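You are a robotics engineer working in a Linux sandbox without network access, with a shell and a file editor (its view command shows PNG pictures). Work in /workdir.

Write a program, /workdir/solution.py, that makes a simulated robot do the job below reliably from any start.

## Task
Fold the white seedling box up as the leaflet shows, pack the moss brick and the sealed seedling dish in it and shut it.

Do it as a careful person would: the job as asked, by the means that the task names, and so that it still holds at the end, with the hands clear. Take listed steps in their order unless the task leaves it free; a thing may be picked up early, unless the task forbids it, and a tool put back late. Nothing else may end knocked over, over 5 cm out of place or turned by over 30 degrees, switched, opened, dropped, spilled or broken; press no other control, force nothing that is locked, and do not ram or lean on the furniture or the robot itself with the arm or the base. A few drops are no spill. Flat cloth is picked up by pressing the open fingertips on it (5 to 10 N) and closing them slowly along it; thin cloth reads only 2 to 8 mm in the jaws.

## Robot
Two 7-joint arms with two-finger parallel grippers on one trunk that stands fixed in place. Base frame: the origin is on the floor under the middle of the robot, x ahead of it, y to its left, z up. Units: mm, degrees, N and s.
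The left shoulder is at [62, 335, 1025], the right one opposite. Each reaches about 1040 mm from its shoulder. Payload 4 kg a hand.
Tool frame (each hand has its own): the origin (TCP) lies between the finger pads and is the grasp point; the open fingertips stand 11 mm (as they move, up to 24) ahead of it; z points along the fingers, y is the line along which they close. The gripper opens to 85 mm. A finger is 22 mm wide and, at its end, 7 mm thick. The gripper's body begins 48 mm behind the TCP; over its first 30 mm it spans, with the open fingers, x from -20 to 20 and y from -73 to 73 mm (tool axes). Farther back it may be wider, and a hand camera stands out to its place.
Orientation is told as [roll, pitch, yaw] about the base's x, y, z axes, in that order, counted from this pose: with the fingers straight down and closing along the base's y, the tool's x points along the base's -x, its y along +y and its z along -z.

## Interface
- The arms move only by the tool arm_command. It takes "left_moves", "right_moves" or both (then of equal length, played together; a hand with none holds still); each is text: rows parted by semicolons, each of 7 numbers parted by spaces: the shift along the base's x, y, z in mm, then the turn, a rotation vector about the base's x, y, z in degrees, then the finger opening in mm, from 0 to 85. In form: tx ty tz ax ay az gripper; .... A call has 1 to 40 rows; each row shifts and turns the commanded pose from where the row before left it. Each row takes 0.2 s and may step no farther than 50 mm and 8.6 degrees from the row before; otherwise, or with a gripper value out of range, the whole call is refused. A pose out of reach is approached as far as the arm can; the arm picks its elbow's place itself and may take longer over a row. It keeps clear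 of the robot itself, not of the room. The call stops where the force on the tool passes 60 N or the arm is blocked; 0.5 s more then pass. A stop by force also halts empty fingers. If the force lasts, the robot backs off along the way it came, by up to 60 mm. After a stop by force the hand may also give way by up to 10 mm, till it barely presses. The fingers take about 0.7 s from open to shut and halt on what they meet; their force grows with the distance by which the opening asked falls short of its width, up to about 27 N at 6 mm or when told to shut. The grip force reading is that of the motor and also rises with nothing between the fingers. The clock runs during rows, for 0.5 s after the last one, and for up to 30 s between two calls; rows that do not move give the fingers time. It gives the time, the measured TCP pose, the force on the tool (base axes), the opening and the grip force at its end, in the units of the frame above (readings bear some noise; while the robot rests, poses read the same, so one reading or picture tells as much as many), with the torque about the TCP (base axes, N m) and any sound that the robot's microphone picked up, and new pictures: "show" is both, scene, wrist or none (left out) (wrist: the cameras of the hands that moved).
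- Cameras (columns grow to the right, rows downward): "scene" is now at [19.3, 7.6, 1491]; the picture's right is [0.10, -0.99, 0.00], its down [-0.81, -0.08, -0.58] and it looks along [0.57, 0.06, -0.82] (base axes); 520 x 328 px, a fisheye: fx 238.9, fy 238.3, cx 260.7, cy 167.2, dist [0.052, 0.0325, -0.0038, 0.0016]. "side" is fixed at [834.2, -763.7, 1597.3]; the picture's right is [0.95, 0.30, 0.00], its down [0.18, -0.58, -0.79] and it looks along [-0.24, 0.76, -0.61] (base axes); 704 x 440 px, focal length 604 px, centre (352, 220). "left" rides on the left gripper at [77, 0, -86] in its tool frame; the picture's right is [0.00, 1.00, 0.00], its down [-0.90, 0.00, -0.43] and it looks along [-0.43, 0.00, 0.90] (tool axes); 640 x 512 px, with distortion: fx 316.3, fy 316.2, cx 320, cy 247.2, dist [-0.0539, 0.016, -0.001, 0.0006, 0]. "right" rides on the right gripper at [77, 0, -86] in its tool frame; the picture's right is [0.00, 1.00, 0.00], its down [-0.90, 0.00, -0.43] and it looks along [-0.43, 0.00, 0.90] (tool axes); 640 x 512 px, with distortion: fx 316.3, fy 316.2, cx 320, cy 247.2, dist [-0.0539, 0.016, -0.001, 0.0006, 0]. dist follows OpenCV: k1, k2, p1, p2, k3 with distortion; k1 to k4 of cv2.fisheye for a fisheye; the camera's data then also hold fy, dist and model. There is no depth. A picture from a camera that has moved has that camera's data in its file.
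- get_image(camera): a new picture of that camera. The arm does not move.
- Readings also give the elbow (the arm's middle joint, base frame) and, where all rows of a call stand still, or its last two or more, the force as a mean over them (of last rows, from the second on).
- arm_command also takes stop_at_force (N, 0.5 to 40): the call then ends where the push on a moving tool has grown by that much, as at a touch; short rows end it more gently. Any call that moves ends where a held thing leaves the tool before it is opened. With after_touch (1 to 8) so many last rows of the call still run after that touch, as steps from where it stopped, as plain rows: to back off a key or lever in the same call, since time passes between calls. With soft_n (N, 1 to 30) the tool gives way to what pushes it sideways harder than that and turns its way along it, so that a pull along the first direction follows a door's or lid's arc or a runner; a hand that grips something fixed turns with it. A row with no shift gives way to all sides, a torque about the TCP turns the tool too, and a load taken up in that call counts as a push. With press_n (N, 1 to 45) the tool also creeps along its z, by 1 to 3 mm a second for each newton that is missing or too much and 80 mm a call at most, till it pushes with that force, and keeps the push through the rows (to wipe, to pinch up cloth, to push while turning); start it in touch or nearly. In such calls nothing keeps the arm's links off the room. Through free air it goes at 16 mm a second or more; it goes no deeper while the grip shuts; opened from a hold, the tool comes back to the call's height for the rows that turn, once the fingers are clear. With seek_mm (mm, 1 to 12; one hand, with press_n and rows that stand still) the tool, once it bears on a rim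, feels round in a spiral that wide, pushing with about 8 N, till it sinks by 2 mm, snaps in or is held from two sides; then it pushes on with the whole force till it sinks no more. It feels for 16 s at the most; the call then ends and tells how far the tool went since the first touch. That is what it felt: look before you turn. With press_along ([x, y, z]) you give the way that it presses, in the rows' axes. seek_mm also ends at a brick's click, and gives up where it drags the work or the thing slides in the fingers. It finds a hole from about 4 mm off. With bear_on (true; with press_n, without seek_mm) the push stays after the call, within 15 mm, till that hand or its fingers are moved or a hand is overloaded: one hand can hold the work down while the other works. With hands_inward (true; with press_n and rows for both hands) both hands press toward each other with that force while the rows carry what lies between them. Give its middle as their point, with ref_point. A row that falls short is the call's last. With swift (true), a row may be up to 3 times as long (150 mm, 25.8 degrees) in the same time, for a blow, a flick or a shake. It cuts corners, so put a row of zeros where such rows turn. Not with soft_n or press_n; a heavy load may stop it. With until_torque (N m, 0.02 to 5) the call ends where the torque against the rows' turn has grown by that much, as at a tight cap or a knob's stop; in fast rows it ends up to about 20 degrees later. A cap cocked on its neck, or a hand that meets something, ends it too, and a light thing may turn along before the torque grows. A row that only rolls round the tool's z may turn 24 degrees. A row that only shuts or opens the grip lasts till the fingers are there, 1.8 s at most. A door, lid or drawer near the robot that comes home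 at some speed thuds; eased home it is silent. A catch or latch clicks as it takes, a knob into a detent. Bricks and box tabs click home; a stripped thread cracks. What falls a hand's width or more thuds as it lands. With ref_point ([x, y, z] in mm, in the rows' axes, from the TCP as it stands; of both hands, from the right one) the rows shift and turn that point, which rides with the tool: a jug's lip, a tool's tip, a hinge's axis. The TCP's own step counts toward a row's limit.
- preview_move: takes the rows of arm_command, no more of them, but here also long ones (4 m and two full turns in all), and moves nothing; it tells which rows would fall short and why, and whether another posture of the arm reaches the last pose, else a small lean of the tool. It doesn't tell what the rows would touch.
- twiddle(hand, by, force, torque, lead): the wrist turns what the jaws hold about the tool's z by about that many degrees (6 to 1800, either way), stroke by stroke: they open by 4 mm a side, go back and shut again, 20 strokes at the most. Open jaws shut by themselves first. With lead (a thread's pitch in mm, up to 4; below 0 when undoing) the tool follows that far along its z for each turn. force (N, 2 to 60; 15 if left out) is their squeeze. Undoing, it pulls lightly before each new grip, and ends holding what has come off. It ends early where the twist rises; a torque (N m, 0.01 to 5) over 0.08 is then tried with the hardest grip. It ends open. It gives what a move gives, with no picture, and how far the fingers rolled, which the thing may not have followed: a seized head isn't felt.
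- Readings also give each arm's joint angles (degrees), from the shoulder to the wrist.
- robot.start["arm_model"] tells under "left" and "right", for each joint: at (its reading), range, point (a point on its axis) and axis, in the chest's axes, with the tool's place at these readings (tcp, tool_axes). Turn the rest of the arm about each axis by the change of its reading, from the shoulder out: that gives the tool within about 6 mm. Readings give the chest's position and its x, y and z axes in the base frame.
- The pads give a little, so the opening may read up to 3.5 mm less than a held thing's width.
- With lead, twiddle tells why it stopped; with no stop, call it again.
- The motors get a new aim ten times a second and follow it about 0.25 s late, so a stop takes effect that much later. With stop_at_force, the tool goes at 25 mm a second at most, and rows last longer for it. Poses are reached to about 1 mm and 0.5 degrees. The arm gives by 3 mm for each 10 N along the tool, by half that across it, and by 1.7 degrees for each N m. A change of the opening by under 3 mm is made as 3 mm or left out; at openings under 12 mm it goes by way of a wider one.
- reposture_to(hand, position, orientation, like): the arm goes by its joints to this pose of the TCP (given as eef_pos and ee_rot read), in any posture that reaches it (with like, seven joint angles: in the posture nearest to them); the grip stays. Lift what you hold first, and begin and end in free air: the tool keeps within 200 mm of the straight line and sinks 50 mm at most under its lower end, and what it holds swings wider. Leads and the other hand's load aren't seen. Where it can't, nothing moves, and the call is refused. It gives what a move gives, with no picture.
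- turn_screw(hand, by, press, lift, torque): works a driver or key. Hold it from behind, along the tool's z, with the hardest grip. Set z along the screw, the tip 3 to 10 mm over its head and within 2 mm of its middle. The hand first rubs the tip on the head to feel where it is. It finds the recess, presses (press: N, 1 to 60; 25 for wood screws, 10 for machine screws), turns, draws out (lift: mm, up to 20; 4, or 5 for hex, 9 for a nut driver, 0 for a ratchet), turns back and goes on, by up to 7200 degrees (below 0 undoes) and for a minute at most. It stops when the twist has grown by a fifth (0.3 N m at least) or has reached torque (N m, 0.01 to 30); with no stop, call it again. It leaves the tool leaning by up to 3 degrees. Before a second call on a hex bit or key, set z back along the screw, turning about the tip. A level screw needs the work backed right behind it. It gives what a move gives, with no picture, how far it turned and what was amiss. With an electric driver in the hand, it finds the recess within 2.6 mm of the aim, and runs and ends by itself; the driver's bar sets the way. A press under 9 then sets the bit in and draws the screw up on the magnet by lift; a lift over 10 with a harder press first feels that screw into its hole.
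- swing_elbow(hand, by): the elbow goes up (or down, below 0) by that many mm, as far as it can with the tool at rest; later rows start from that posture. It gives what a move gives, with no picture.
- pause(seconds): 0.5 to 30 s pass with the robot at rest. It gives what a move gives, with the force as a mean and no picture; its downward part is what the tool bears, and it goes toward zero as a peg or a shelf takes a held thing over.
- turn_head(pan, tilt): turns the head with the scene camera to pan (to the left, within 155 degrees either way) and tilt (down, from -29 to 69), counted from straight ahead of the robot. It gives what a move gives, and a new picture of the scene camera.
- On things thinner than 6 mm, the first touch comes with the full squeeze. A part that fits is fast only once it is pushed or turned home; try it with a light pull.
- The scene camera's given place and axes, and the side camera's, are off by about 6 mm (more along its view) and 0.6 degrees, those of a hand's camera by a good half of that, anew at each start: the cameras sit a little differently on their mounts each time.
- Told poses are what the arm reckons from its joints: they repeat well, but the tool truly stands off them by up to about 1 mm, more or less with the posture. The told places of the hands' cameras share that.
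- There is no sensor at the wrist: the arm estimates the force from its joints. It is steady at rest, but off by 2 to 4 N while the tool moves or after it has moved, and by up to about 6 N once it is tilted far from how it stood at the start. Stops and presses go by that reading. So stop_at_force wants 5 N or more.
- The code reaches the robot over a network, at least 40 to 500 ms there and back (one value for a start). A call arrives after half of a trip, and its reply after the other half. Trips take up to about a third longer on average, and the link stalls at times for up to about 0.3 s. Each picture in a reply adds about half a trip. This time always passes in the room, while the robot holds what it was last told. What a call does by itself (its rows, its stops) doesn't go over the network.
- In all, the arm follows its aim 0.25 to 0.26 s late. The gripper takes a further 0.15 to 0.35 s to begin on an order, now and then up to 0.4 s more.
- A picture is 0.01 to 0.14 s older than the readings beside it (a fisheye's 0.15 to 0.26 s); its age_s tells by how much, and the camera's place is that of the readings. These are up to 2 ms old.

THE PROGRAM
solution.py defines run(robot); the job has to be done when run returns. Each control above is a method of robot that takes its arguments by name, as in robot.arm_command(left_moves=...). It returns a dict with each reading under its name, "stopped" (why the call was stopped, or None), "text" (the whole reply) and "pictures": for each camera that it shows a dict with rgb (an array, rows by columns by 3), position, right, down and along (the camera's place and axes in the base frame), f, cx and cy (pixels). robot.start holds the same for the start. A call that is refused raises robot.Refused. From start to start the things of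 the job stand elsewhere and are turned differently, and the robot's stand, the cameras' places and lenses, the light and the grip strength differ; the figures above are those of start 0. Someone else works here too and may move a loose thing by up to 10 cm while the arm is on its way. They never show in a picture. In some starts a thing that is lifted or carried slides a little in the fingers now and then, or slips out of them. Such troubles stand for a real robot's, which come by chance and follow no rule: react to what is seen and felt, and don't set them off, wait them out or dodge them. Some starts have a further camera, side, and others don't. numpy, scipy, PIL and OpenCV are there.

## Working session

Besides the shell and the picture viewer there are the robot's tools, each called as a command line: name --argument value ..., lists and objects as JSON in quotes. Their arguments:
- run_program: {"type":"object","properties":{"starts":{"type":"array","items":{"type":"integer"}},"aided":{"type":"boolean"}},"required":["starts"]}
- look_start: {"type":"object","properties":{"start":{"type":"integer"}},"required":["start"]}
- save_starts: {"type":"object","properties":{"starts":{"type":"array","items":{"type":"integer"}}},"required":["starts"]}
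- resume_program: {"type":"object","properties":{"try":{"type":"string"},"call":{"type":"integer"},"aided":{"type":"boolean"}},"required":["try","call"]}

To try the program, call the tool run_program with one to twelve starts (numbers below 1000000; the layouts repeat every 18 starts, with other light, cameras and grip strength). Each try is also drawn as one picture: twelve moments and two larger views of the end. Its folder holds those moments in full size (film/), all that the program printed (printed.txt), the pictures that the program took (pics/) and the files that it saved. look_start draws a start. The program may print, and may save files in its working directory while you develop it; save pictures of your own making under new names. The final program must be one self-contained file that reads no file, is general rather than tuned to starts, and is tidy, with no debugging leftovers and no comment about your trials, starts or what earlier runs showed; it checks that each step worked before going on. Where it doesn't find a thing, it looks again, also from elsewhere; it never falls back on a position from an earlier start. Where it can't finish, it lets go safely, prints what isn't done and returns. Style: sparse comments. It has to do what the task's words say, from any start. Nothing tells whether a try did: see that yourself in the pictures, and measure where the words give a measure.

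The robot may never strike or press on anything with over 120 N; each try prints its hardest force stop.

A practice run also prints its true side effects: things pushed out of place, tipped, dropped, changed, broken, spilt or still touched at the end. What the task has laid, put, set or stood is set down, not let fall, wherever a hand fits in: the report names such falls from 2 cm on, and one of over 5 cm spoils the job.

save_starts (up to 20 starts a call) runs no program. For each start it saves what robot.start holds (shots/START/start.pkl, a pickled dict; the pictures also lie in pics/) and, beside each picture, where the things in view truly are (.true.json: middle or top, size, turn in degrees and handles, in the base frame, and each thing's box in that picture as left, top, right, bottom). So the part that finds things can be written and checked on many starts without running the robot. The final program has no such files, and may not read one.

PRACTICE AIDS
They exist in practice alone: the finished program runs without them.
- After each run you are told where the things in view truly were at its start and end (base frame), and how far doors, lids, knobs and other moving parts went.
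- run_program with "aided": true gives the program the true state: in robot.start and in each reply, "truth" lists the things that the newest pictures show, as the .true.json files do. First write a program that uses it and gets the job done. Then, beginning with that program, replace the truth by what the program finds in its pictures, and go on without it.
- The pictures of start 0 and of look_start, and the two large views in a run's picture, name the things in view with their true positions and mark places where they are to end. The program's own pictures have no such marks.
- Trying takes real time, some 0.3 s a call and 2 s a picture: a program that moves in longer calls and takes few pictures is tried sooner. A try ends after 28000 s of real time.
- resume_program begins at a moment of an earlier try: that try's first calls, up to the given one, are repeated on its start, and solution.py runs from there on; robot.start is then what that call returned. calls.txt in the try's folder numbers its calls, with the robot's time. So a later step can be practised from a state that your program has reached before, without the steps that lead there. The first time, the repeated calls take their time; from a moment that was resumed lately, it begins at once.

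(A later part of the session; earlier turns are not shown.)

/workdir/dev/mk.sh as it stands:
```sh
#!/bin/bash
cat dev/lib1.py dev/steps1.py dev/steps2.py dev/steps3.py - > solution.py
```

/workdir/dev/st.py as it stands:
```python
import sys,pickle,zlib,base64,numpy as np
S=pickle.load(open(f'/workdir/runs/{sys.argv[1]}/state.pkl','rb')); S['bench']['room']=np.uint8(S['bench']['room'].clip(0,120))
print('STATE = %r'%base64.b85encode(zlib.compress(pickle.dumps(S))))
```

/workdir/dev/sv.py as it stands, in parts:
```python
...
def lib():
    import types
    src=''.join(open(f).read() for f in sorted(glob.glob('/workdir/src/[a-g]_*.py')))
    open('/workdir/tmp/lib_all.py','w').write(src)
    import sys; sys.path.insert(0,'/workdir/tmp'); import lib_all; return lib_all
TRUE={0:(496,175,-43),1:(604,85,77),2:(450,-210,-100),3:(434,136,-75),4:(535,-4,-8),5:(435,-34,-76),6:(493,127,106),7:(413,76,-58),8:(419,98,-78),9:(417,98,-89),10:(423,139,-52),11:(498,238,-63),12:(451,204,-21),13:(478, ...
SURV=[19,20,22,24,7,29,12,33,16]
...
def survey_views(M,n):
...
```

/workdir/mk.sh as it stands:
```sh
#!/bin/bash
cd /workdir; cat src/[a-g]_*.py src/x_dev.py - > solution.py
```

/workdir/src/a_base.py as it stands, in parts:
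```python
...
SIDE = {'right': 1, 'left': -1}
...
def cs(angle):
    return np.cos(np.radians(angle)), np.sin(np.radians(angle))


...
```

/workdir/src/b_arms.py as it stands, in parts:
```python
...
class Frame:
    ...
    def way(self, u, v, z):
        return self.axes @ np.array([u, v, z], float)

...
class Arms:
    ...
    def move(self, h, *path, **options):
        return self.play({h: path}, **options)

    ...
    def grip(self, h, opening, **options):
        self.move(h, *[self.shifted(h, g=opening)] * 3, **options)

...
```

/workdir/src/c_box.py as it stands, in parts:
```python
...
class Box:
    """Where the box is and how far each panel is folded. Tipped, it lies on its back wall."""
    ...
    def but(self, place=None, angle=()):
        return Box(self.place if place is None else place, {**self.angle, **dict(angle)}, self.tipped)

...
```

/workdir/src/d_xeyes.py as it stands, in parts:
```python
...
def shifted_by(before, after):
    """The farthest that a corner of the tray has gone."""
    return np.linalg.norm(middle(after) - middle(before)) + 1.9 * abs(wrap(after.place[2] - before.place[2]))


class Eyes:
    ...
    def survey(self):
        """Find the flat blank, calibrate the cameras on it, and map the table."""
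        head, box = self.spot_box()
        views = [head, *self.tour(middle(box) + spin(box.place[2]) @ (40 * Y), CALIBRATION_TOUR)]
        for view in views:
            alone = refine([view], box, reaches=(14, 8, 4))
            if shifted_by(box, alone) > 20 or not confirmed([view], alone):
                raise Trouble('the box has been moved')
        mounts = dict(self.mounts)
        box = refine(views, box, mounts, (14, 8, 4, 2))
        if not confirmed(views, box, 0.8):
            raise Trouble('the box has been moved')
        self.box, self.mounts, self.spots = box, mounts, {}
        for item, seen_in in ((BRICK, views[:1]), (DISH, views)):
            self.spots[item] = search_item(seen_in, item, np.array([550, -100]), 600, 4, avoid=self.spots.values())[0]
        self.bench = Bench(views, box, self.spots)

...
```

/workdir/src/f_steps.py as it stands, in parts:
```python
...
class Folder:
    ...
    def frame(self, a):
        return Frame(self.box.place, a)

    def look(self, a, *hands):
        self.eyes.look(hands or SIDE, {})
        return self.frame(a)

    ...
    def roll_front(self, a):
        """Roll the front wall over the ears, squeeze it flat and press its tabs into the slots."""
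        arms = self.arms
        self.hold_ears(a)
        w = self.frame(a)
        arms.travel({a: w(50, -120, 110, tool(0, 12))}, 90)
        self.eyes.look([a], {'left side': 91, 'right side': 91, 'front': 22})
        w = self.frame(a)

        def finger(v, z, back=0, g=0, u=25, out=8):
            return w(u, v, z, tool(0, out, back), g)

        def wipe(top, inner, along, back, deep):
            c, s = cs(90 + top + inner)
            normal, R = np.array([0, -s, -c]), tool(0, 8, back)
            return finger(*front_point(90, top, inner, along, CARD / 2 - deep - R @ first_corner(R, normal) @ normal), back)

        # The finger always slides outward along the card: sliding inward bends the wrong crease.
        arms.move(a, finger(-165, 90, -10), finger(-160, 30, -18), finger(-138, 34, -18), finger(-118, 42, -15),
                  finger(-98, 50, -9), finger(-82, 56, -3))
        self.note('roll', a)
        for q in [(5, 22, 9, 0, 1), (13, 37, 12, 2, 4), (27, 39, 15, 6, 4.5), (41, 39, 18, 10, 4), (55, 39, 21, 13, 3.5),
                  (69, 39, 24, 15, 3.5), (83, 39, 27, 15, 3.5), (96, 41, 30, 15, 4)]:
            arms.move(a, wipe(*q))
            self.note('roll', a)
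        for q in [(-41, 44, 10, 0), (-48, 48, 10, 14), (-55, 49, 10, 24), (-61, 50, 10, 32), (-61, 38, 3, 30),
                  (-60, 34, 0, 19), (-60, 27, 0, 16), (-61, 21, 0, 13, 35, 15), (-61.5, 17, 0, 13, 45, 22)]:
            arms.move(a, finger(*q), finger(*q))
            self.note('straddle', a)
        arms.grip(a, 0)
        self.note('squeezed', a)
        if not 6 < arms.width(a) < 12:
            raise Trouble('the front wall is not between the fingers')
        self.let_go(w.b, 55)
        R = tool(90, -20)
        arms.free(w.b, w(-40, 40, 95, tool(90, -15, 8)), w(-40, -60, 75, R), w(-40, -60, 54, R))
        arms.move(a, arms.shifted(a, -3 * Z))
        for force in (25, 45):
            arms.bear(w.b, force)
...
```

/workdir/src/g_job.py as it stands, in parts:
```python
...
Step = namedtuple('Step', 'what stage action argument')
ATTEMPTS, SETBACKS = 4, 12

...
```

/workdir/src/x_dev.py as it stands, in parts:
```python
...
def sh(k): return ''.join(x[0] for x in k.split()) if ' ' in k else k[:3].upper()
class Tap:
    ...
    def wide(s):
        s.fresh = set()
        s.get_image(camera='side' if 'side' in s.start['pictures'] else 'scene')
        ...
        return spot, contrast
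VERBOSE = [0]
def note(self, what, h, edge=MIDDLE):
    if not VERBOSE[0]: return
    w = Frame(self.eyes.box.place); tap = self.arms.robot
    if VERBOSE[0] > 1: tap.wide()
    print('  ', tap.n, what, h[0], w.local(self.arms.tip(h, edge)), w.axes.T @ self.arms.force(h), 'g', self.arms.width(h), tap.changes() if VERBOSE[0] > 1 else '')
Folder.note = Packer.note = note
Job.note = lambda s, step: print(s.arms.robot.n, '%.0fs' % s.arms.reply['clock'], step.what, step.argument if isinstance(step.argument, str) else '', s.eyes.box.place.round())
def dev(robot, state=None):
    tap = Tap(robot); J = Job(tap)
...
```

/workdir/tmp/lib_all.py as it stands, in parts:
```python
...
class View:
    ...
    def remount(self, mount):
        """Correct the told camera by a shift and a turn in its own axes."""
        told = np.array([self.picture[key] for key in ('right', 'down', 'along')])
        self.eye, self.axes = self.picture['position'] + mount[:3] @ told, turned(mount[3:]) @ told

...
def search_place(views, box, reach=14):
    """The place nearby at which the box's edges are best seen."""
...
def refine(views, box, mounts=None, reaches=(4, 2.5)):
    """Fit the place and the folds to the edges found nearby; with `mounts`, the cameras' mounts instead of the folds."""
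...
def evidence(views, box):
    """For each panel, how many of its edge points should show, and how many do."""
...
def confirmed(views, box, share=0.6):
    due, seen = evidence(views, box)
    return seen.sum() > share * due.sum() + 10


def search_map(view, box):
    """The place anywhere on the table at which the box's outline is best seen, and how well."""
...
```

```bash
cd /workdir && cat > tmp/su.py <<'E'
import sys,time; sys.path.insert(0,'/workdir/dev')
from sv import *
M=lib()
for n in SURV:
    V=survey_views(M,n); V=V[:1]+V[3:]
    box,m=M.search_map(V[0],M.Box((500,0,-90)))
    out=[]
    for v in V:
        a=M.refine([v],box,reaches=(14,8,4)); due,seen=M.evidence([v],a)
        a2=M.search_place([v],box); due2,seen2=M.evidence([v],M.refine([v],a2))
        out.append('%.0f %d/%d (%.0f %.2f)'%(M.shifted_by(box,a),seen.sum(),due.sum(),M.shifted_by(box,a2),seen2.sum()/due2.sum()))
    print(n,*out,sep=' | ')
E
python3 tmp/su.py
```

```text
19 | 6 263/266 (6 0.99) | 17 237/249 (18 0.95) | 12 130/223 (18 0.65) | 11 138/238 (16 0.61) | 14 270/272 (15 0.99) | 17 169/205 (18 0.84) | 18 268/275 (16 0.97)
20 | 4 266/266 (5 1.00) | 8 263/266 (6 0.99) | 5 146/214 (5 0.73) | 4 201/257 (4 0.78) | 7 284/284 (8 1.00) | 4 210/211 (4 1.00) | 4 258/260 (4 0.99)
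22 | 4 266/266 (4 1.00) | 18 257/259 (18 0.99) | 16 250/254 (16 0.98) | 18 209/212 (16 0.99) | 15 240/240 (14 1.00) | 18 267/271 (18 0.99) | 19 208/213 (19 0.98)
24 | 5 263/265 (6 0.99) | 7 104/266 (16 0.87) | 18 182/204 (16 0.86) | 20 239/276 (16 0.86) | 10 115/266 (17 0.99) | 6 90/225 (16 0.56) | 10 96/245 (15 0.55)
7 | 3 266/266 (4 1.00) | 12 259/265 (12 0.98) | 3 181/197 (5 0.91) | 13 237/276 (14 0.87) | 13 259/259 (14 1.00) | 9 205/238 (9 0.88) | 8 195/233 (8 0.75)
29 | 4 265/265 (6 1.00) | 10 282/284 (10 0.99) | 13 205/205 (12 1.00) | 9 247/261 (9 0.95) | 10 266/266 (9 1.00) | 8 236/236 (7 1.00) | 4 232/238 (4 0.97)
12 | 1 265/266 (2 1.00) | 5 253/275 (6 0.93) | 8 152/232 (8 0.57) | 9 179/226 (8 0.61) | 12 204/235 (11 0.80) | 6 214/276 (6 0.55) | 10 146/208 (14 0.58)
33 | 1 266/266 (2 1.00) | 9 251/265 (7 0.95) | 17 124/221 (16 0.59) | 18 149/239 (16 0.69) | 12 246/267 (11 0.92) | 15 139/193 (16 0.92) | 20 203/271 (15 0.63)
16 | 3 266/266 (2 1.00) | 19 266/266 (19 1.00) | 17 230/230 (18 1.00) | 15 235/235 (16 1.00) | 12 283/284 (13 1.00) | 16 208/209 (16 1.00) | 6 53/250 (19 0.99)
```

```bash
cd /workdir && python3 - <<'E'
p='src/d_xeyes.py'; s=open(p).read()
i=s.index('        for view in views:\n            alone'); j=s.index('        mounts = dict(self.mounts)')
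s=s[:i]+s[j:]
s=s.replace("if not confirmed(views, box, 0.8):","if not all(confirmed([view], box, 0.7) for view in views):")
open(p,'w').write(s)
E
cat > tmp/su.py <<'E'
import sys,time; sys.path.insert(0,'/workdir/dev')
from sv import *
M=lib()
for n in SURV:
    V=survey_views(M,n); V=V[:1]+V[3:]
    box,m=M.search_map(V[0],M.Box((500,0,-90)))
    mounts={k:np.zeros(6) for k in M.MOUNT_SLACK}
    box=M.refine(V,box,mounts,(14,8,4,2))
    print(n,box.place-TRUE[n%18],*['%.2f'%(lambda d,s:s.sum()/d.sum())(*M.evidence([v],box)) for v in V])
E
python3 tmp/su.py; ./mk.sh <<'E'
def run(robot):
    dev(robot).run()
E
```

```text
19 [-0.2  -0.27  0.04] 1.00 1.00 1.00 0.98 1.00 0.98 1.00
20 [-0.44 -0.59 -0.  ] 1.00 1.00 0.98 0.99 1.00 1.00 0.99
22 [ 1.18 -0.79  0.4 ] 1.00 0.99 1.00 1.00 1.00 0.99 0.98
24 [6.09 1.25 0.21] 1.00 0.51 0.49 0.50 0.52 0.53 0.56
7 [-0.19 -0.22  0.25] 1.00 1.00 1.00 0.99 1.00 1.00 0.95
29 [-0.89  0.92  0.35] 1.00 0.99 1.00 0.99 1.00 1.00 0.97
12 [ 0.11  0.56 -0.17] 1.00 1.00 0.99 0.99 0.98 0.99 0.99
33 [-0.52 -0.13 -0.49] 1.00 1.00 0.97 0.96 0.97 1.00 0.99
16 [-0.13 -0.14  0.11] 1.00 1.00 1.00 1.00 1.00 1.00 1.00
```

```bash
cd /workdir && cat > tmp/su.py <<'E'
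import sys,time; sys.path.insert(0,'/workdir/dev')
from sv import *
M=lib(); rng=np.random.default_rng(1)
for n in SURV:
    V=survey_views(M,n); V=V[:1]+V[3:]
    box0,m=M.search_map(V[0],M.Box((500,0,-90))); out=[]
    for k in range(4):
        for v in V: v.remount(np.zeros(6))
        box=box0.but(box0.place+rng.normal(size=3)*[4,4,1.5]*(k>0))
        mounts={k:np.zeros(6) for k in M.MOUNT_SLACK}
        box=M.search_place(V[1:],box,24)
        box=M.refine(V,box,mounts,(14,14,8,4,2))
        out.append('%.1f %.2f'%(np.abs(box.place-TRUE[n%18]).max(),min((lambda d,s:s.sum()/d.sum())(*M.evidence([v],box)) for v in V)))
    print(n,*out,sep=' | ')
E
time python3 tmp/su.py
```

```text
19 | 0.3 0.98 | 0.3 0.98 | 0.3 0.98 | 0.3 0.98
20 | 0.6 0.98 | 0.6 0.98 | 0.6 0.98 | 0.6 0.98
22 | 1.2 0.98 | 1.2 0.98 | 1.2 0.98 | 1.2 0.98
24 | 0.5 0.98 | 0.5 0.98 | 0.5 0.98 | 0.5 0.98
7 | 0.3 0.95 | 0.3 0.95 | 0.3 0.95 | 0.3 0.95
29 | 0.9 0.97 | 0.9 0.97 | 0.9 0.97 | 0.9 0.97
12 | 0.6 0.98 | 0.6 0.98 | 0.6 0.98 | 0.6 0.98
33 | 0.5 0.96 | 0.5 0.96 | 0.5 0.96 | 0.5 0.96
16 | 0.1 0.99 | 0.1 1.00 | 0.1 1.00 | 0.1 1.00
real	2m54.108s
user	3m45.112s
sys	0m2.359s
```

```bash
cd /workdir && sed -i 's/box = refine(views, box, mounts, (14, 8, 4, 2))/box = refine(views, search_place(views[1:], box, 24), mounts, (14, 14, 8, 4, 2))/' src/d_xeyes.py && sed -i 's/^ATTEMPTS, SETBACKS = 4, 12/ATTEMPTS, SETBACKS = 2, 2/' src/g_job.py && ./mk.sh <<'E'
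def run(robot):
    dev(robot).run()
E
```

```text
(no output)
```

run_program --starts '[13]' --aided true

```text
start 13: the program ran to its end; ended at 403 s after 211 calls; force stops 0; side effects: none; picture: runs/069_start13/film.png
truly, at the start (base frame, mm): white seedling box middle [478.0, 129.0, 741.0], turned -78.0 degrees; moss brick middle [712.0, -54.0, 748.0], turned 27.0 degrees; white seedling box inside top [479.0, 129.0, 743.0], turned -78.0 degrees; sealed seedling dish middle [546.0, -74.0, 748.0], turned 115.0 degrees; white seedling box right side middle [500.0, 24.0, 741.0], turned to 0.0 degrees (shut 90.0, open 0.0); red vent plug middle [728.0, -170.0, 750.0], turned 135.0 degrees; white seedling box right front ear middle [413.0, 6.0, 741.0], turned to -0.0 degrees (shut 90.0, open 0.0); white seedling box left side middle [456.0, 234.0, 741.0], turned to 0.0 degrees (shut 90.0, open 0.0); white seedling box right back ear middle [584.0, 42.0, 741.0], turned to 0.0 degrees (shut 90.0, open 0.0); white seedling box left back ear middle [541.0, 251.0, 741.0], turned to 0.0 degrees (shut 90.0, open 0.0); white seedling box left front ear middle [369.0, 216.0, 741.0], turned to -0.0 degrees (shut 90.0, open 0.0); white seedling box back wall middle [563.0, 147.0, 741.0], turned to -0.0 degrees (shut 90.0, open 0.0); red vent plug middle [774.0, -216.0, 750.0], turned 135.0 degrees; white seedling box left lid wing middle [626.0, 259.0, 741.0], turned to 0.0 degrees (shut 90.0, open 0.0); white seedling box front wall middle [392.0, 111.0, 741.0], turned to -0.0 degrees (shut 90.0, open 0.0); white seedling box right lid wing middle [666.0, 69.0, 741.0], turned to 0.0 degrees (shut 90.0, open 0.0)
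truly, at the end (base frame, mm): white seedling box middle [456.0, 125.0, 741.0], turned -87.0 degrees; moss brick middle [712.0, -54.0, 748.0], turned 27.0 degrees; white seedling box inside top [458.0, 125.0, 743.0], turned -87.0 degrees; sealed seedling dish middle [546.0, -74.0, 748.0], turned 115.0 degrees; white seedling box left side middle [452.0, 212.0, 762.0], turned to 89.0 degrees (shut 90.0, open 0.0); white seedling box left front ear middle [390.0, 183.0, 762.0], turned to 89.5 degrees (shut 90.0, open 0.0); white seedling box left back ear middle [518.0, 192.0, 762.0], turned to 86.2 degrees (shut 90.0, open 0.0); white seedling box wall top middle [393.0, 122.0, 783.0], turned to 87.9 degrees (shut 90.0, open 0.0); white seedling box inner wall middle [396.0, 122.0, 763.0], turned to 91.1 degrees (shut 90.0, open 0.0); white seedling box front wall middle [389.0, 122.0, 762.0], turned to 89.3 degrees (shut 90.0, open 0.0); white seedling box left lid wing middle [623.0, 230.0, 742.0], turned to 0.1 degrees (shut 90.0, open 0.0); white seedling box back wall middle [543.0, 129.0, 741.0], turned to 0.0 degrees (shut 90.0, open 0.0)
truly, parts that move: white seedling box right side turns from 90 (shut) to 0 (open) degrees: 0 at the start, 0 to 134.9 on the way, 89 at the end; white seedling box right front ear turns from 90 (shut) to 0 (open) degrees: -0 at the start, -1.4 to 112.2 on the way, 89.5 at the end; white seedling box left side turns from 90 (shut) to 0 (open) degrees: 0 at the start, 0 to 134.7 on the way, 89 at the end; white seedling box right back ear turns from 90 (shut) to 0 (open) degrees: 0 at the start, -1.4 to 85.9 on the way, 85.7 at the end; white seedling box left back ear turns from 90 (shut) to 0 (open) degrees: 0 at the start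, -0.9 to 109.5 on the way, 86.2 at the end; white seedling box left front ear turns from 90 (shut) to 0 (open) degrees: -0 at the start, -0.9 to 112.1 on the way, 89.5 at the end; white seedling box back wall turns from 90 (shut) to 0 (open) degrees: -0 at the start, -0.4 to 3.5 on the way, 0 at the end; white seedling box left lid wing turns from 90 (shut) to 0 (open) degrees: 0 at the start, 0 to 0.1 on the way, 0.1 at the end
survey [477.8 129.3 -78.4] [-0.2  0.3 -0.4] [-2.  2.] [0. 2.]
29 89s fold up the right side right [495. 113. -81.]
   43 @495,112,-81 rs 69 | {'rs': (48, 69)}
43 117s fold up the left side left [495. 112. -81.]
   57 ls 69
57 141s fold in the right ears right [495. 114. -81.]
   69 rbe 86 rfe 86 rs 59
69 163s fold in the left ears left [497. 112. -81.]
   81 lbe 86 lfe 86 ls 54
81 185s raise the front wall right [496. 115. -81.]
   94 @502,113,-81 INN 16 TOP 2
   109 FRO 32
109 218s lock the front wall right [501. 112. -81.]
   118 @500,116,-84 BAC 3 ls 92 rbe 80 rs 92 | off [ 2.2  2.8 -0.8]
Setback: the front wall is not between the fingers
   156 @499,114,-83 BAC 0 FRO 51 INN 39 ls 69 rbe 82 rs 70 TOP 38 | {'FRO': (77, 51), 'TOP': (3, 38), 'INN': (25, 39)}
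156 308s lock the front wall right [499. 114. -83.]
   165 @503,120,-88 lbe 96 ls 80 rbe 79 rfe 88 rs 92 | ERR the box is not as expected | off [-2.8 -4.5  4.3] | {'FRO': (22, 51), 'ls': (91, 80), 'lbe': (88, 96)}
  !! 189 heard: click, click
   194 @508,112,-88 FRO 89 INN 91 lbe 86 lfe 90 ls 89 rbe 86 rs 89 TOP 88
   205  | ERR the box is not as expected | off [-36.   5.   2.]
Setback: the box is not as expected
Not done: raise the back wall, fold in the right wing, fold in the left wing, fold in the flap, pack the moss brick, pack the seedling dish, shut the lid
```

```bash
cd /workdir && sed -n '112,145p;192,208p' runs/069_start13/calls.txt | cut -c1-260
```

```text
112 223.3 s get_image
113 225.2 s arm_command
114 226.6 s arm_command
115 228.0 s arm_command
116 229.9 s arm_command
117 231.9 s arm_command
118 231.9 s get_image
119 234.9 s arm_command
120 235.7 s arm_command
121 236.5 s arm_command
122 237.2 s arm_command
123 238.0 s arm_command
124 238.8 s arm_command
125 239.6 s arm_command
126 240.4 s arm_command
127 241.2 s arm_command
128 242.2 s arm_command
129 243.7 s arm_command
130 245.2 s arm_command
131 246.6 s arm_command
132 248.1 s arm_command
133 249.6 s arm_command
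134 250.6 s arm_command
135 252.1 s arm_command
136 253.1 s arm_command
137 254.3 s arm_command
138 256.4 s arm_command
139 257.7 s arm_command
140 258.9 s arm_command
141 261.3 s arm_command
142 264.9 s arm_command
143 268.6 s reposture_to
144 270.4 s arm_command
145 271.4 s turn_head
192 370.2 s arm_command
193 370.3 s get_image
194 370.5 s get_image
195 378.7 s arm_command
196 378.8 s get_image
197 379.0 s get_image
198 380.7 s arm_command
199 382.7 s arm_command
200 383.7 s arm_command
201 385.3 s arm_command
202 388.7 s arm_command
203 390.1 s arm_command
204 390.1 s get_image
205 390.3 s get_image
206 392.3 s arm_command
207 393.5 s arm_command
208 395.1 s arm_command
```

View /workdir/runs/069_start13/film.png

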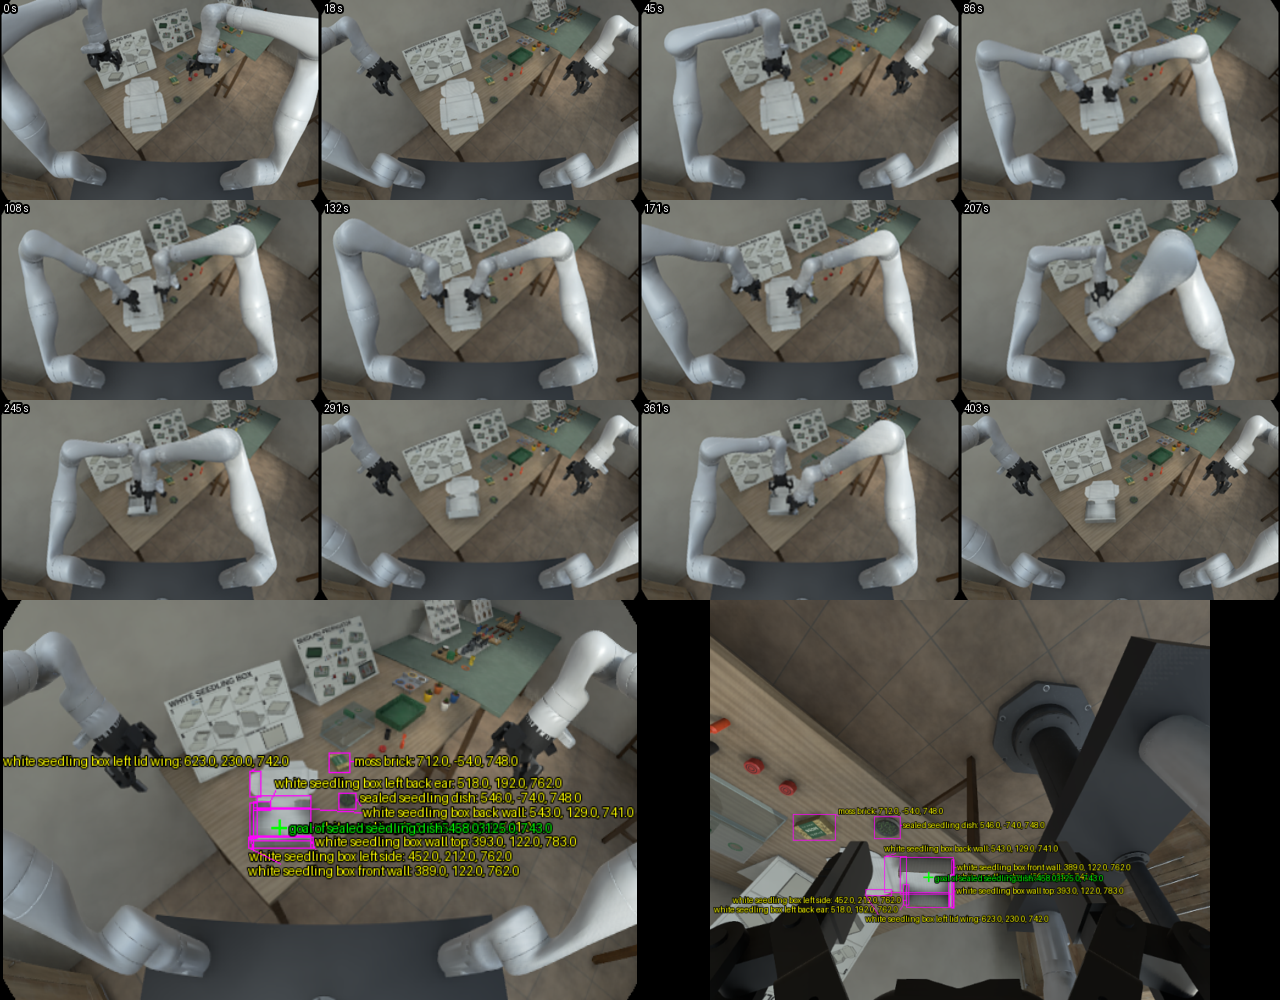

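```bash
cd /workdir && (python3 dev/st.py 069_start13; cat <<'E'
def run(robot):
    J = dev(robot, STATE); VERBOSE[0] = 2
    try: J.folder.roll_front('right')
    except Trouble as e: print(e)
E
) | ./mk.sh
```

```text
(no output)
```

resume_program --try "runs/069_start13" --call 109 --aided true

```text
start 13: the program ran to its end; ended at 256 s after 48 calls; force stops 0; side effects: seedling box front is still touched; seedling box inner is still touched; seedling box right back ear is still touched; seedling box left back ear is still touched; picture: runs/070_start13/film.png
truly, at the start (base frame, mm): white seedling box middle [478.0, 129.0, 741.0], turned -78.0 degrees; moss brick middle [712.0, -54.0, 748.0], turned 27.0 degrees; white seedling box inside top [479.0, 129.0, 743.0], turned -78.0 degrees; sealed seedling dish middle [546.0, -74.0, 748.0], turned 115.0 degrees; white seedling box right side middle [500.0, 24.0, 741.0], turned to 0.0 degrees (shut 90.0, open 0.0); red vent plug middle [728.0, -170.0, 750.0], turned 135.0 degrees; white seedling box right front ear middle [413.0, 6.0, 741.0], turned to -0.0 degrees (shut 90.0, open 0.0); white seedling box left side middle [456.0, 234.0, 741.0], turned to 0.0 degrees (shut 90.0, open 0.0); white seedling box right back ear middle [584.0, 42.0, 741.0], turned to 0.0 degrees (shut 90.0, open 0.0); white seedling box left back ear middle [541.0, 251.0, 741.0], turned to 0.0 degrees (shut 90.0, open 0.0); white seedling box left front ear middle [369.0, 216.0, 741.0], turned to -0.0 degrees (shut 90.0, open 0.0); white seedling box back wall middle [563.0, 147.0, 741.0], turned to -0.0 degrees (shut 90.0, open 0.0); red vent plug middle [774.0, -216.0, 750.0], turned 135.0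 degrees; white seedling box left lid wing middle [626.0, 259.0, 741.0], turned to 0.0 degrees (shut 90.0, open 0.0); white seedling box front wall middle [392.0, 111.0, 741.0], turned to -0.0 degrees (shut 90.0, open 0.0); white seedling box right lid wing middle [666.0, 69.0, 741.0], turned to 0.0 degrees (shut 90.0, open 0.0)
truly, at the end (base frame, mm): white seedling box middle [501.0, 117.0, 741.0], turned -84.0 degrees; moss brick middle [712.0, -54.0, 748.0], turned 27.0 degrees; white seedling box inside top [503.0, 118.0, 743.0], turned -84.0 degrees; sealed seedling dish middle [546.0, -74.0, 748.0], turned 115.0 degrees; white seedling box back wall middle [588.0, 127.0, 741.0], turned to 0.2 degrees (shut 90.0, open 0.0); white seedling box wall top middle [439.0, 110.0, 785.0], turned to 52.7 degrees (shut 90.0, open 0.0); white seedling box inner wall middle [458.0, 113.0, 776.0], turned to 68.3 degrees (shut 90.0, open 0.0); white seedling box right front ear middle [453.0, 50.0, 761.0], turned to 108.9 degrees (shut 90.0, open 0.0); white seedling box right back ear middle [575.0, 63.0, 761.0], turned to 79.6 degrees (shut 90.0, open 0.0); white seedling box front wall middle [435.0, 110.0, 762.0], turned to 91.4 degrees (shut 90.0, open 0.0); white seedling box left back ear middle [557.0, 187.0, 761.0], turned to 88.6 degrees (shut 90.0, open 0.0); white seedling box right side middle [510.0, 32.0, 762.0], turned to 92.5 degrees (shut 90.0, open 0.0); white seedling box lid middle [669.0, 136.0, 742.0], turned to -0.1 degrees (shut 90.0, open 0.0); white seedling box left front ear middle [439.0, 172.0, 761.0], turned to 107.8 degrees (shut 90.0, open 0.0); white seedling box left side middle [492.0, 203.0, 762.0], turned to 92.0 degrees (shut 90.0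, open 0.0); white seedling box right lid wing middle [683.0, 40.0, 742.0], turned to 0.1 degrees (shut 90.0, open 0.0)
truly, parts that move: white seedling box right side turns from 90 (shut) to 0 (open) degrees: 0 at the start, 0 to 134.9 on the way, 92.5 at the end; white seedling box right front ear turns from 90 (shut) to 0 (open) degrees: -0 at the start, -1.4 to 111.1 on the way, 108.9 at the end; white seedling box left side turns from 90 (shut) to 0 (open) degrees: 0 at the start, 0 to 134.7 on the way, 92 at the end; white seedling box right back ear turns from 90 (shut) to 0 (open) degrees: 0 at the start, -1.4 to 85.9 on the way, 79.6 at the end; white seedling box left back ear turns from 90 (shut) to 0 (open) degrees: 0 at the start, -0.9 to 88.8 on the way, 88.6 at the end; white seedling box left front ear turns from 90 (shut) to 0 (open) degrees: -0 at the start, -0.9 to 111.4 on the way, 107.8 at the end; white seedling box back wall turns from 90 (shut) to 0 (open) degrees: -0 at the start, -0 to 3.5 on the way, 0.2 at the end; white seedling box left lid wing turns from 90 (shut) to 0 (open) degrees: 0 at the start, 0 to 0.1 on the way, 0.1 at the end
   4 @501,113,-81 FRO 32 INN 17 lbe 86 lfe 86 ls 54 rbe 86 rfe 86 rs 59 TOP 3
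   10 @500,117,-84 BAC 2 lbe 88 ls 92 rbe 80 rfe 88 rs 92 | {'rbe': (87, 80)}
   12 roll r [ 25.2 -82.6  56.2] [ 1.4 -4.5  2.2] g 0.0 FRO 78 INN 22 lfe 89 TOP 6
   14 roll r [ 25.8 -71.4  62.2] [ 0.9 -2.6 -0.2] g 0.0 FRO 88
   16 roll r [ 25.  -63.4  60.4] [  3.4 -10.6   3.8] g 0.0 FRO 91 INN 28 lfe 100 rfe 100 TOP 15
   18 roll r [ 23.4 -52.8  57.6] [ 1.9 -7.6  2.3] g 0.0 INN 32 lfe 111 rfe 111 TOP 26
   20 roll r [ 23.7 -46.4  55. ] [ 2.1 -5.1  5.4] g 0.0 BAC 0 INN 34 TOP 38
   22 roll r [ 24.3 -39.4  48. ] [ 1.6 -4.1  7.9] g 0.0 TOP 56
   24 roll r [ 24.3 -36.2  42.3] [ 0.7 -2.3  7.2] g 0.0 INN 42 lfe 103 TOP 62
   26 roll r [ 23.8 -33.5  37. ] [ 0.9 -1.2 10.5] g 0.0 INN 48 TOP 65
   28 roll r [ 23.5 -32.7  35.2] [ 3.3 -1.8 22.1] g 0.0 INN 52
   30 straddle r [ 25.5 -39.2  46. ] [ 1.5 -0.3  2.2] g 0.0 FRO 85 INN 42 lfe 95 TOP 60
   32 straddle r [ 25.4 -47.2  48.8] [1.3 1.3 2.8] g 13.6 lfe 92
   34 straddle r [ 25.  -54.5  49.8] [1.8 2.4 3.9] g 24.0 FRO 81
   36 straddle r [ 24.8 -60.6  51.4] [1.3 1.6 2.3] g 32.0 FRO 78
   38 straddle r [ 24.9 -58.1  41.6] [0.6 1.3 4.8] g 29.6 FRO 81 INN 46 lfe 89 TOP 69
   40 straddle r [ 24.6 -58.8  41. ] [ 2.5 -1.4 12.7] g 25.2 FRO 83 INN 64 TOP 54
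   42 straddle r [ 24.5 -56.7  41.4] [ 5.3 -2.5 25.1] g 19.2 FRO 91 INN 62 TOP 56
   44 straddle r [ 24.7 -56.5  42.1] [-5.6 -2.7 30.2] g 18.8 INN 67 lfe 108 TOP 52
   46 straddle r [ 25.6 -56.7  43. ] [-17.9  -2.8  36.3] g 18.8 
   48 squeezed r [ 26.  -56.7  43. ] [-17.8  -2.8  36.8] g 18.8 rfe 109
the front wall is not between the fingers
```

```bash
cd /workdir && cat runs/064_start13/printed.txt | cut -c1-200; grep -n "def roll" -A45 dev/steps3.py | head -90
```

```text
 look 3 @464,120,-82 FRO 32 INN 20 lbe 86 lfe 86 ls 58 rbe 86 rfe 86 rs 57 TOP 2
 look 9 @466,125,-86 lbe 93 ls 92 rbe 82 rs 92
   11 roll r [ 24.9 -82.8  57.5] [ 1.4 -3.3  1. ] g 0.0 FRO 78 INN 26 lfe 89 rfe 89 TOP 6
   13 roll r [ 25.6 -71.   62.8] [ 1.8 -1.9  0.1] g 0.0 BAC 3 FRO 87
   15 roll r [ 24.2 -62.2  60.7] [ 3.  -8.9  3.8] g 0.0 FRO 91 INN 34 TOP 14
   17 roll r [ 23.5 -52.6  59. ] [ 1.4 -6.6  3.5] g 0.0 INN 39 TOP 23
   19 roll r [ 23.5 -45.   55.4] [ 0.7 -5.5  5.2] g 0.0 INN 42 TOP 35
   21 roll r [ 23.9 -39.2  49. ] [ 1.3 -3.2  5.5] g 0.0 TOP 50
   23 roll r [ 24.1 -35.9  40.8] [ 2.1 -1.6  6.6] g 0.0 TOP 64
   25 roll r [ 24.  -33.9  35.9] [ 1.5 -1.6  7.9] g 0.0 INN 47 TOP 67
   27 roll r [ 23.5 -34.   27.3] [2.6 0.7 7.9] g 0.0 INN 62
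   29 straddle r [ 24.  -40.7  46.3] [0.1 1.5 1.4] g 0.0 FRO 80 INN 46 TOP 59
   31 straddle r [ 25.  -47.7  49. ] [0.7 2.  2.5] g 13.6 
   33 straddle r [ 24.9 -54.8  50.1] [0.4 0.6 3.6] g 23.6 FRO 78
   35 straddle r [ 25.1 -61.3  50.8] [1.9 0.2 3.3] g 31.6 FRO 75
  STOP 36 stopped in row 2 (right hand): the held thing left the tool; the commanded pose is now the
   38 straddle r [ 24.8 -59.8  40. ] [ 3.1 -0.5  6.8] g 30.4 FRO 90 INN 50 TOP 66
   40 straddle r [ 24.8 -57.6  36.2] [2.5 0.5 7.7] g 21.6 BAC 1 INN 60
   42 straddle r [ 24.5 -59.5  31.4] [ 4.4 -3.  14.8] g 18.0 INN 78 TOP 68
   44 straddle r [ 31.3 -61.   22.8] [-3.6 -1.9  6.9] g 14.8 INN 98
   46 straddle r [ 43.  -60.9  16.4] [-3.   1.   2.6] g 13.6 INN 104
   48 squeezed r [ 43.5 -63.2  16.1] [-2.6 -1.5  3.7] g 9.2 INN 113
   53 press l [-39.8 -60.3  45.9] [-4.2 -3.1 23. ] g 0.0 @469,122,-86 lbe 86 ls 88 rbe 86
  !! 54 heard: click, click
   55 press l [-39.7 -59.4  43.8] [-5.7 -4.9 44.3] g 0.0 INN 96 rs 89 TOP 84
   57 open l [-39.4 -59.   43.4] [-5.3 -4.7 45. ] g 0.0 INN 89 TOP 90
```

```bash
cd /workdir && python3 - <<'E'
p='src/f_steps.py'; s=open(p).read()
i=s.index("        for q in [(5, 22, 9, 0, 1)"); j=s.index("        arms.grip(a, 0)\n        self.note('squeezed'")
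s=s[:i]+'''        for q in [(5, 22, 9, 0, 1), (13, 37, 12, 2, 4), (27, 39, 15, 6, 4.5), (41, 39, 18, 10, 4), (55, 39, 21, 13, 3.5),
                  (66, 39, 24, 13, 3.5)]:
            arms.move(a, wipe(*q))
            self.note('roll', a)
        for q in [(-41, 44, -41, 12), (-42, 45, -58, 12), (-42, 45, -72, 12), (-41, 45, -80, 10), (-40, 38, -77, 3), (-40, 31, -74),
                  (-43, 25, -73), (-49, 20, -73), (-55, 17, -72, 0, 35, 15), (-55, 17, -70, 0, 45, 22)]:
            arms.move(a, astride(*q), astride(*q))
            self.note('straddle', a)
'''+s[j:]
s=s.replace('''        def wipe(top''','''        def astride(inside, z, outside, back=0, *aside):
            return finger((inside + outside) / 2, z + (inside - outside) / 2 * cs(back)[1], back, inside - outside, *aside)

        def wipe(top''')
s=s.replace('''        self.eyes.look([a], {'left side': 91, 'right side': 91, 'front': 22})
        w = self.frame(a)
''','''        self.eyes.look([a], {'left side': 91, 'right side': 91})
        w = self.frame(a); w.origin += w.way(*OFFSET)
''')
open(p,'w').write(s)
E
echo "OFFSET = [0, 0, 0]" >> src/x_dev.py
cat > dev/roll.sh <<'X'
#!/bin/bash
cd /workdir; (python3 dev/st.py ${3:-069_start13}; cat <<E
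def run(robot):
    J = dev(robot, STATE); VERBOSE[0] = ${2:-2}; OFFSET[:] = $1
    try: J.folder.roll_front('right')
    except Trouble as e: print(e)
    away(J)
E
) | ./mk.sh
X
chmod +x dev/roll.sh; dev/roll.sh 0,0,0
```

```text
(no output)
```

resume_program --try "runs/069_start13" --call 109 --aided true

```text
start 13: the program crashed; ended at 257 s after 47 calls; force stops 0; side effects: seedling box front is still touched; seedling box inner is still touched; seedling box right back ear is still touched; seedling box left back ear is still touched; picture: runs/071_start13/film.png
truly, at the start (base frame, mm): white seedling box middle [478.0, 129.0, 741.0], turned -78.0 degrees; moss brick middle [712.0, -54.0, 748.0], turned 27.0 degrees; white seedling box inside top [479.0, 129.0, 743.0], turned -78.0 degrees; sealed seedling dish middle [546.0, -74.0, 748.0], turned 115.0 degrees; white seedling box right side middle [500.0, 24.0, 741.0], turned to 0.0 degrees (shut 90.0, open 0.0); red vent plug middle [728.0, -170.0, 750.0], turned 135.0 degrees; white seedling box right front ear middle [413.0, 6.0, 741.0], turned to -0.0 degrees (shut 90.0, open 0.0); white seedling box left side middle [456.0, 234.0, 741.0], turned to 0.0 degrees (shut 90.0, open 0.0); white seedling box right back ear middle [584.0, 42.0, 741.0], turned to 0.0 degrees (shut 90.0, open 0.0); white seedling box left back ear middle [541.0, 251.0, 741.0], turned to 0.0 degrees (shut 90.0, open 0.0); white seedling box left front ear middle [369.0, 216.0, 741.0], turned to -0.0 degrees (shut 90.0, open 0.0); white seedling box back wall middle [563.0, 147.0, 741.0], turned to -0.0 degrees (shut 90.0, open 0.0); red vent plug middle [774.0, -216.0, 750.0], turned 135.0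 degrees; white seedling box left lid wing middle [626.0, 259.0, 741.0], turned to 0.0 degrees (shut 90.0, open 0.0); white seedling box front wall middle [392.0, 111.0, 741.0], turned to -0.0 degrees (shut 90.0, open 0.0); white seedling box right lid wing middle [666.0, 69.0, 741.0], turned to 0.0 degrees (shut 90.0, open 0.0)
truly, at the end (base frame, mm): white seedling box middle [500.0, 115.0, 741.0], turned -82.0 degrees; moss brick middle [712.0, -54.0, 748.0], turned 27.0 degrees; white seedling box inside top [501.0, 115.0, 743.0], turned -82.0 degrees; sealed seedling dish middle [546.0, -74.0, 748.0], turned 115.0 degrees; white seedling box back wall middle [586.0, 126.0, 741.0], turned to 0.2 degrees (shut 90.0, open 0.0); white seedling box wall top middle [437.0, 107.0, 785.0], turned to 49.2 degrees (shut 90.0, open 0.0); white seedling box inner wall middle [456.0, 109.0, 775.0], turned to 76.5 degrees (shut 90.0, open 0.0); white seedling box right front ear middle [452.0, 47.0, 761.0], turned to 106.4 degrees (shut 90.0, open 0.0); white seedling box front wall middle [434.0, 106.0, 762.0], turned to 91.3 degrees (shut 90.0, open 0.0); white seedling box right back ear middle [575.0, 62.0, 761.0], turned to 80.0 degrees (shut 90.0, open 0.0); white seedling box left back ear middle [556.0, 186.0, 761.0], turned to 84.7 degrees (shut 90.0, open 0.0); white seedling box right side middle [511.0, 30.0, 762.0], turned to 92.5 degrees (shut 90.0, open 0.0); white seedling box lid middle [668.0, 137.0, 742.0], turned to -0.1 degrees (shut 90.0, open 0.0); white seedling box left front ear middle [436.0, 168.0, 761.0], turned to 105.4 degrees (shut 90.0, open 0.0); white seedling box left side middle [489.0, 200.0, 762.0], turned to 92.0 degrees (shut 90.0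, open 0.0); white seedling box right lid wing middle [683.0, 41.0, 742.0], turned to 0.1 degrees (shut 90.0, open 0.0)
truly, parts that move: white seedling box right side turns from 90 (shut) to 0 (open) degrees: 0 at the start, 0 to 92.5 on the way, 92.5 at the end; white seedling box right front ear turns from 90 (shut) to 0 (open) degrees: -0 at the start, -0 to 113.3 on the way, 106.4 at the end; white seedling box left side turns from 90 (shut) to 0 (open) degrees: 0 at the start, 0 to 92.3 on the way, 92 at the end; white seedling box right back ear turns from 90 (shut) to 0 (open) degrees: 0 at the start, 0 to 85.8 on the way, 80 at the end; white seedling box left back ear turns from 90 (shut) to 0 (open) degrees: 0 at the start, 0 to 87.4 on the way, 84.7 at the end; white seedling box left front ear turns from 90 (shut) to 0 (open) degrees: -0 at the start, -0 to 113.7 on the way, 105.4 at the end; white seedling box back wall turns from 90 (shut) to 0 (open) degrees: -0 at the start, -0 to 4.4 on the way, 0.2 at the end; white seedling box left lid wing turns from 90 (shut) to 0 (open) degrees: 0 at the start, 0 to 0.1 on the way, 0.1 at the end
   4 @501,113,-81 FRO 32 INN 17 lbe 86 lfe 86 ls 54 rbe 86 rfe 86 rs 59 TOP 3
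   10 @500,117,-84 BAC 3 ls 92 rbe 80 rfe 88 rs 92 | off [ 1.7  2.4 -1.1]
   12 roll r [ 24.9 -83.3  56.8] [ 2.1 -3.8  1.9] g 0.0 FRO 78 INN 21 lfe 89 TOP 6
   14 roll r [ 25.2 -71.7  62.4] [ 2.1 -3.9  1.5] g 0.0 FRO 87
   16 roll r [ 25.2 -64.   60.7] [  2.3 -12.2   5.6] g 0.0 FRO 92 INN 27 lfe 107 rfe 107 TOP 16
   18 roll r [ 23.6 -55.5  59.4] [ 0.4 -8.1  5.8] g 0.0 INN 30 lfe 114 rfe 113 TOP 26
   20 roll r [ 23.8 -46.2  55.2] [ 1.2 -6.   5.6] g 0.0 BAC 0 INN 35 TOP 37
   22 roll r [ 24.4 -39.5  49. ] [ 2.  -4.3  6.3] g 0.0 lfe 111 TOP 54
   24 roll r [ 24.2 -36.1  43.4] [ 0.8 -3.   7.2] g 0.0 INN 38 lfe 105 TOP 62
   26 straddle r [ 24.4 -39.   47.3] [-0.7  0.1  2.3] g 0.0 FRO 87 INN 34 lfe 90
   28 straddle r [ 24.5 -48.4  49.6] [0.4 2.4 2.7] g 16.0 
   30 straddle r [ 24.4 -55.1  51.4] [0.8 1.4 4.9] g 30.0 INN 32
   32 straddle r [ 24.4 -59.1  50.8] [-0.   0.5  3.6] g 38.8 TOP 65
   34 straddle r [ 24.7 -56.1  42.2] [1.7 1.  6.2] g 36.4 FRO 90 INN 36 TOP 68
   36 straddle r [ 24.6 -52.9  37.9] [ 2.2  0.2 10.7] g 34.8 INN 41
   38 straddle r [ 24.6 -52.8  37.6] [ 3.7  1.3 17.8] g 27.6 INN 50 lfe 93 TOP 64
  STOP 39 stopped in row 2 (right hand): the held thing left the tool; the commanded pose is now the
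   41 straddle r [ 24.4 -52.7  36.7] [ 6.2 -0.7 26.3] g 27.2 INN 56 lfe 106 rfe 111 TOP 60
   43 straddle r [ 24.8 -52.9  37.3] [-7.4  1.6 31.2] g 26.4 INN 65 TOP 54
   45 straddle r [ 29.  -54.3  38. ] [-16.6   1.9  29. ] g 25.6 @500,115,-83 INN 70 rfe 108 TOP 52
   47 squeezed r [ 29.3 -54.7  37.4] [-16.7   1.6  28.4] g 24.8 INN 76 TOP 49
the front wall is not between the fingers
Traceback (most recent call last):
  File "solution.py", line 1820, in run
    away(J)
    ^^^^
NameError: name 'away' is not defined
```

```bash
cd /workdir && ls runs/071_start13/pics | tail -30 | tr '\n' ' '; python3 - <<'E'
import json,glob,cv2,numpy as np
fs=sorted(glob.glob('/workdir/runs/071_start13/pics/*.png'))
print(fs[-3:], glob.glob('/workdir/runs/071_start13/pics/*true*')[:3])
E
```

```text
153_scene.json 153_scene.png 155_scene.json 155_scene.png 157_scene.json 157_scene.png 159_scene.json 159_scene.png 161_scene.json 161_scene.png 163_scene.json 163_scene.png 165_scene.json 165_scene.png 167_scene.json 167_scene.png 169_scene.json 169_scene.png 171_scene.json 171_scene.png 173_scene.json 173_scene.png 176_scene.json 176_scene.png 178_scene.json 178_scene.png 180_scene.json 180_scene.png 182_scene.json 182_scene.png ['/workdir/runs/071_start13/pics/178_scene.png', '/workdir/runs/071_start13/pics/180_scene.png', '/workdir/runs/071_start13/pics/182_scene.png'] []
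```

```bash
cd /workdir && cat >> src/x_dev.py <<'E'
def away(J): J.arms.robot.turn_head(pan=150, tilt=-20)
E
python3 - <<'E'
p='/workdir/src/x_dev.py'; s=open(p).read()
s=s.replace("    if VERBOSE[0] > 1: tap.wide()\n","""    if VERBOSE[0] > 1: tap.wide()
    if VERBOSE[0] > 2:
        for c in SIDE: tap.get_image(camera=c)
        what += ' (' + ' '.join(sh(k) for k in WATCH if k not in tap.fresh) + ')'
""").replace("VERBOSE = [0]","VERBOSE = [0]; WATCH = ['front', 'top', 'inner', 'left front ear', 'right front ear']")
open(p,'w').write(s)
E
dev/roll.sh 0,0,0 3
```

```text
(no output)
```

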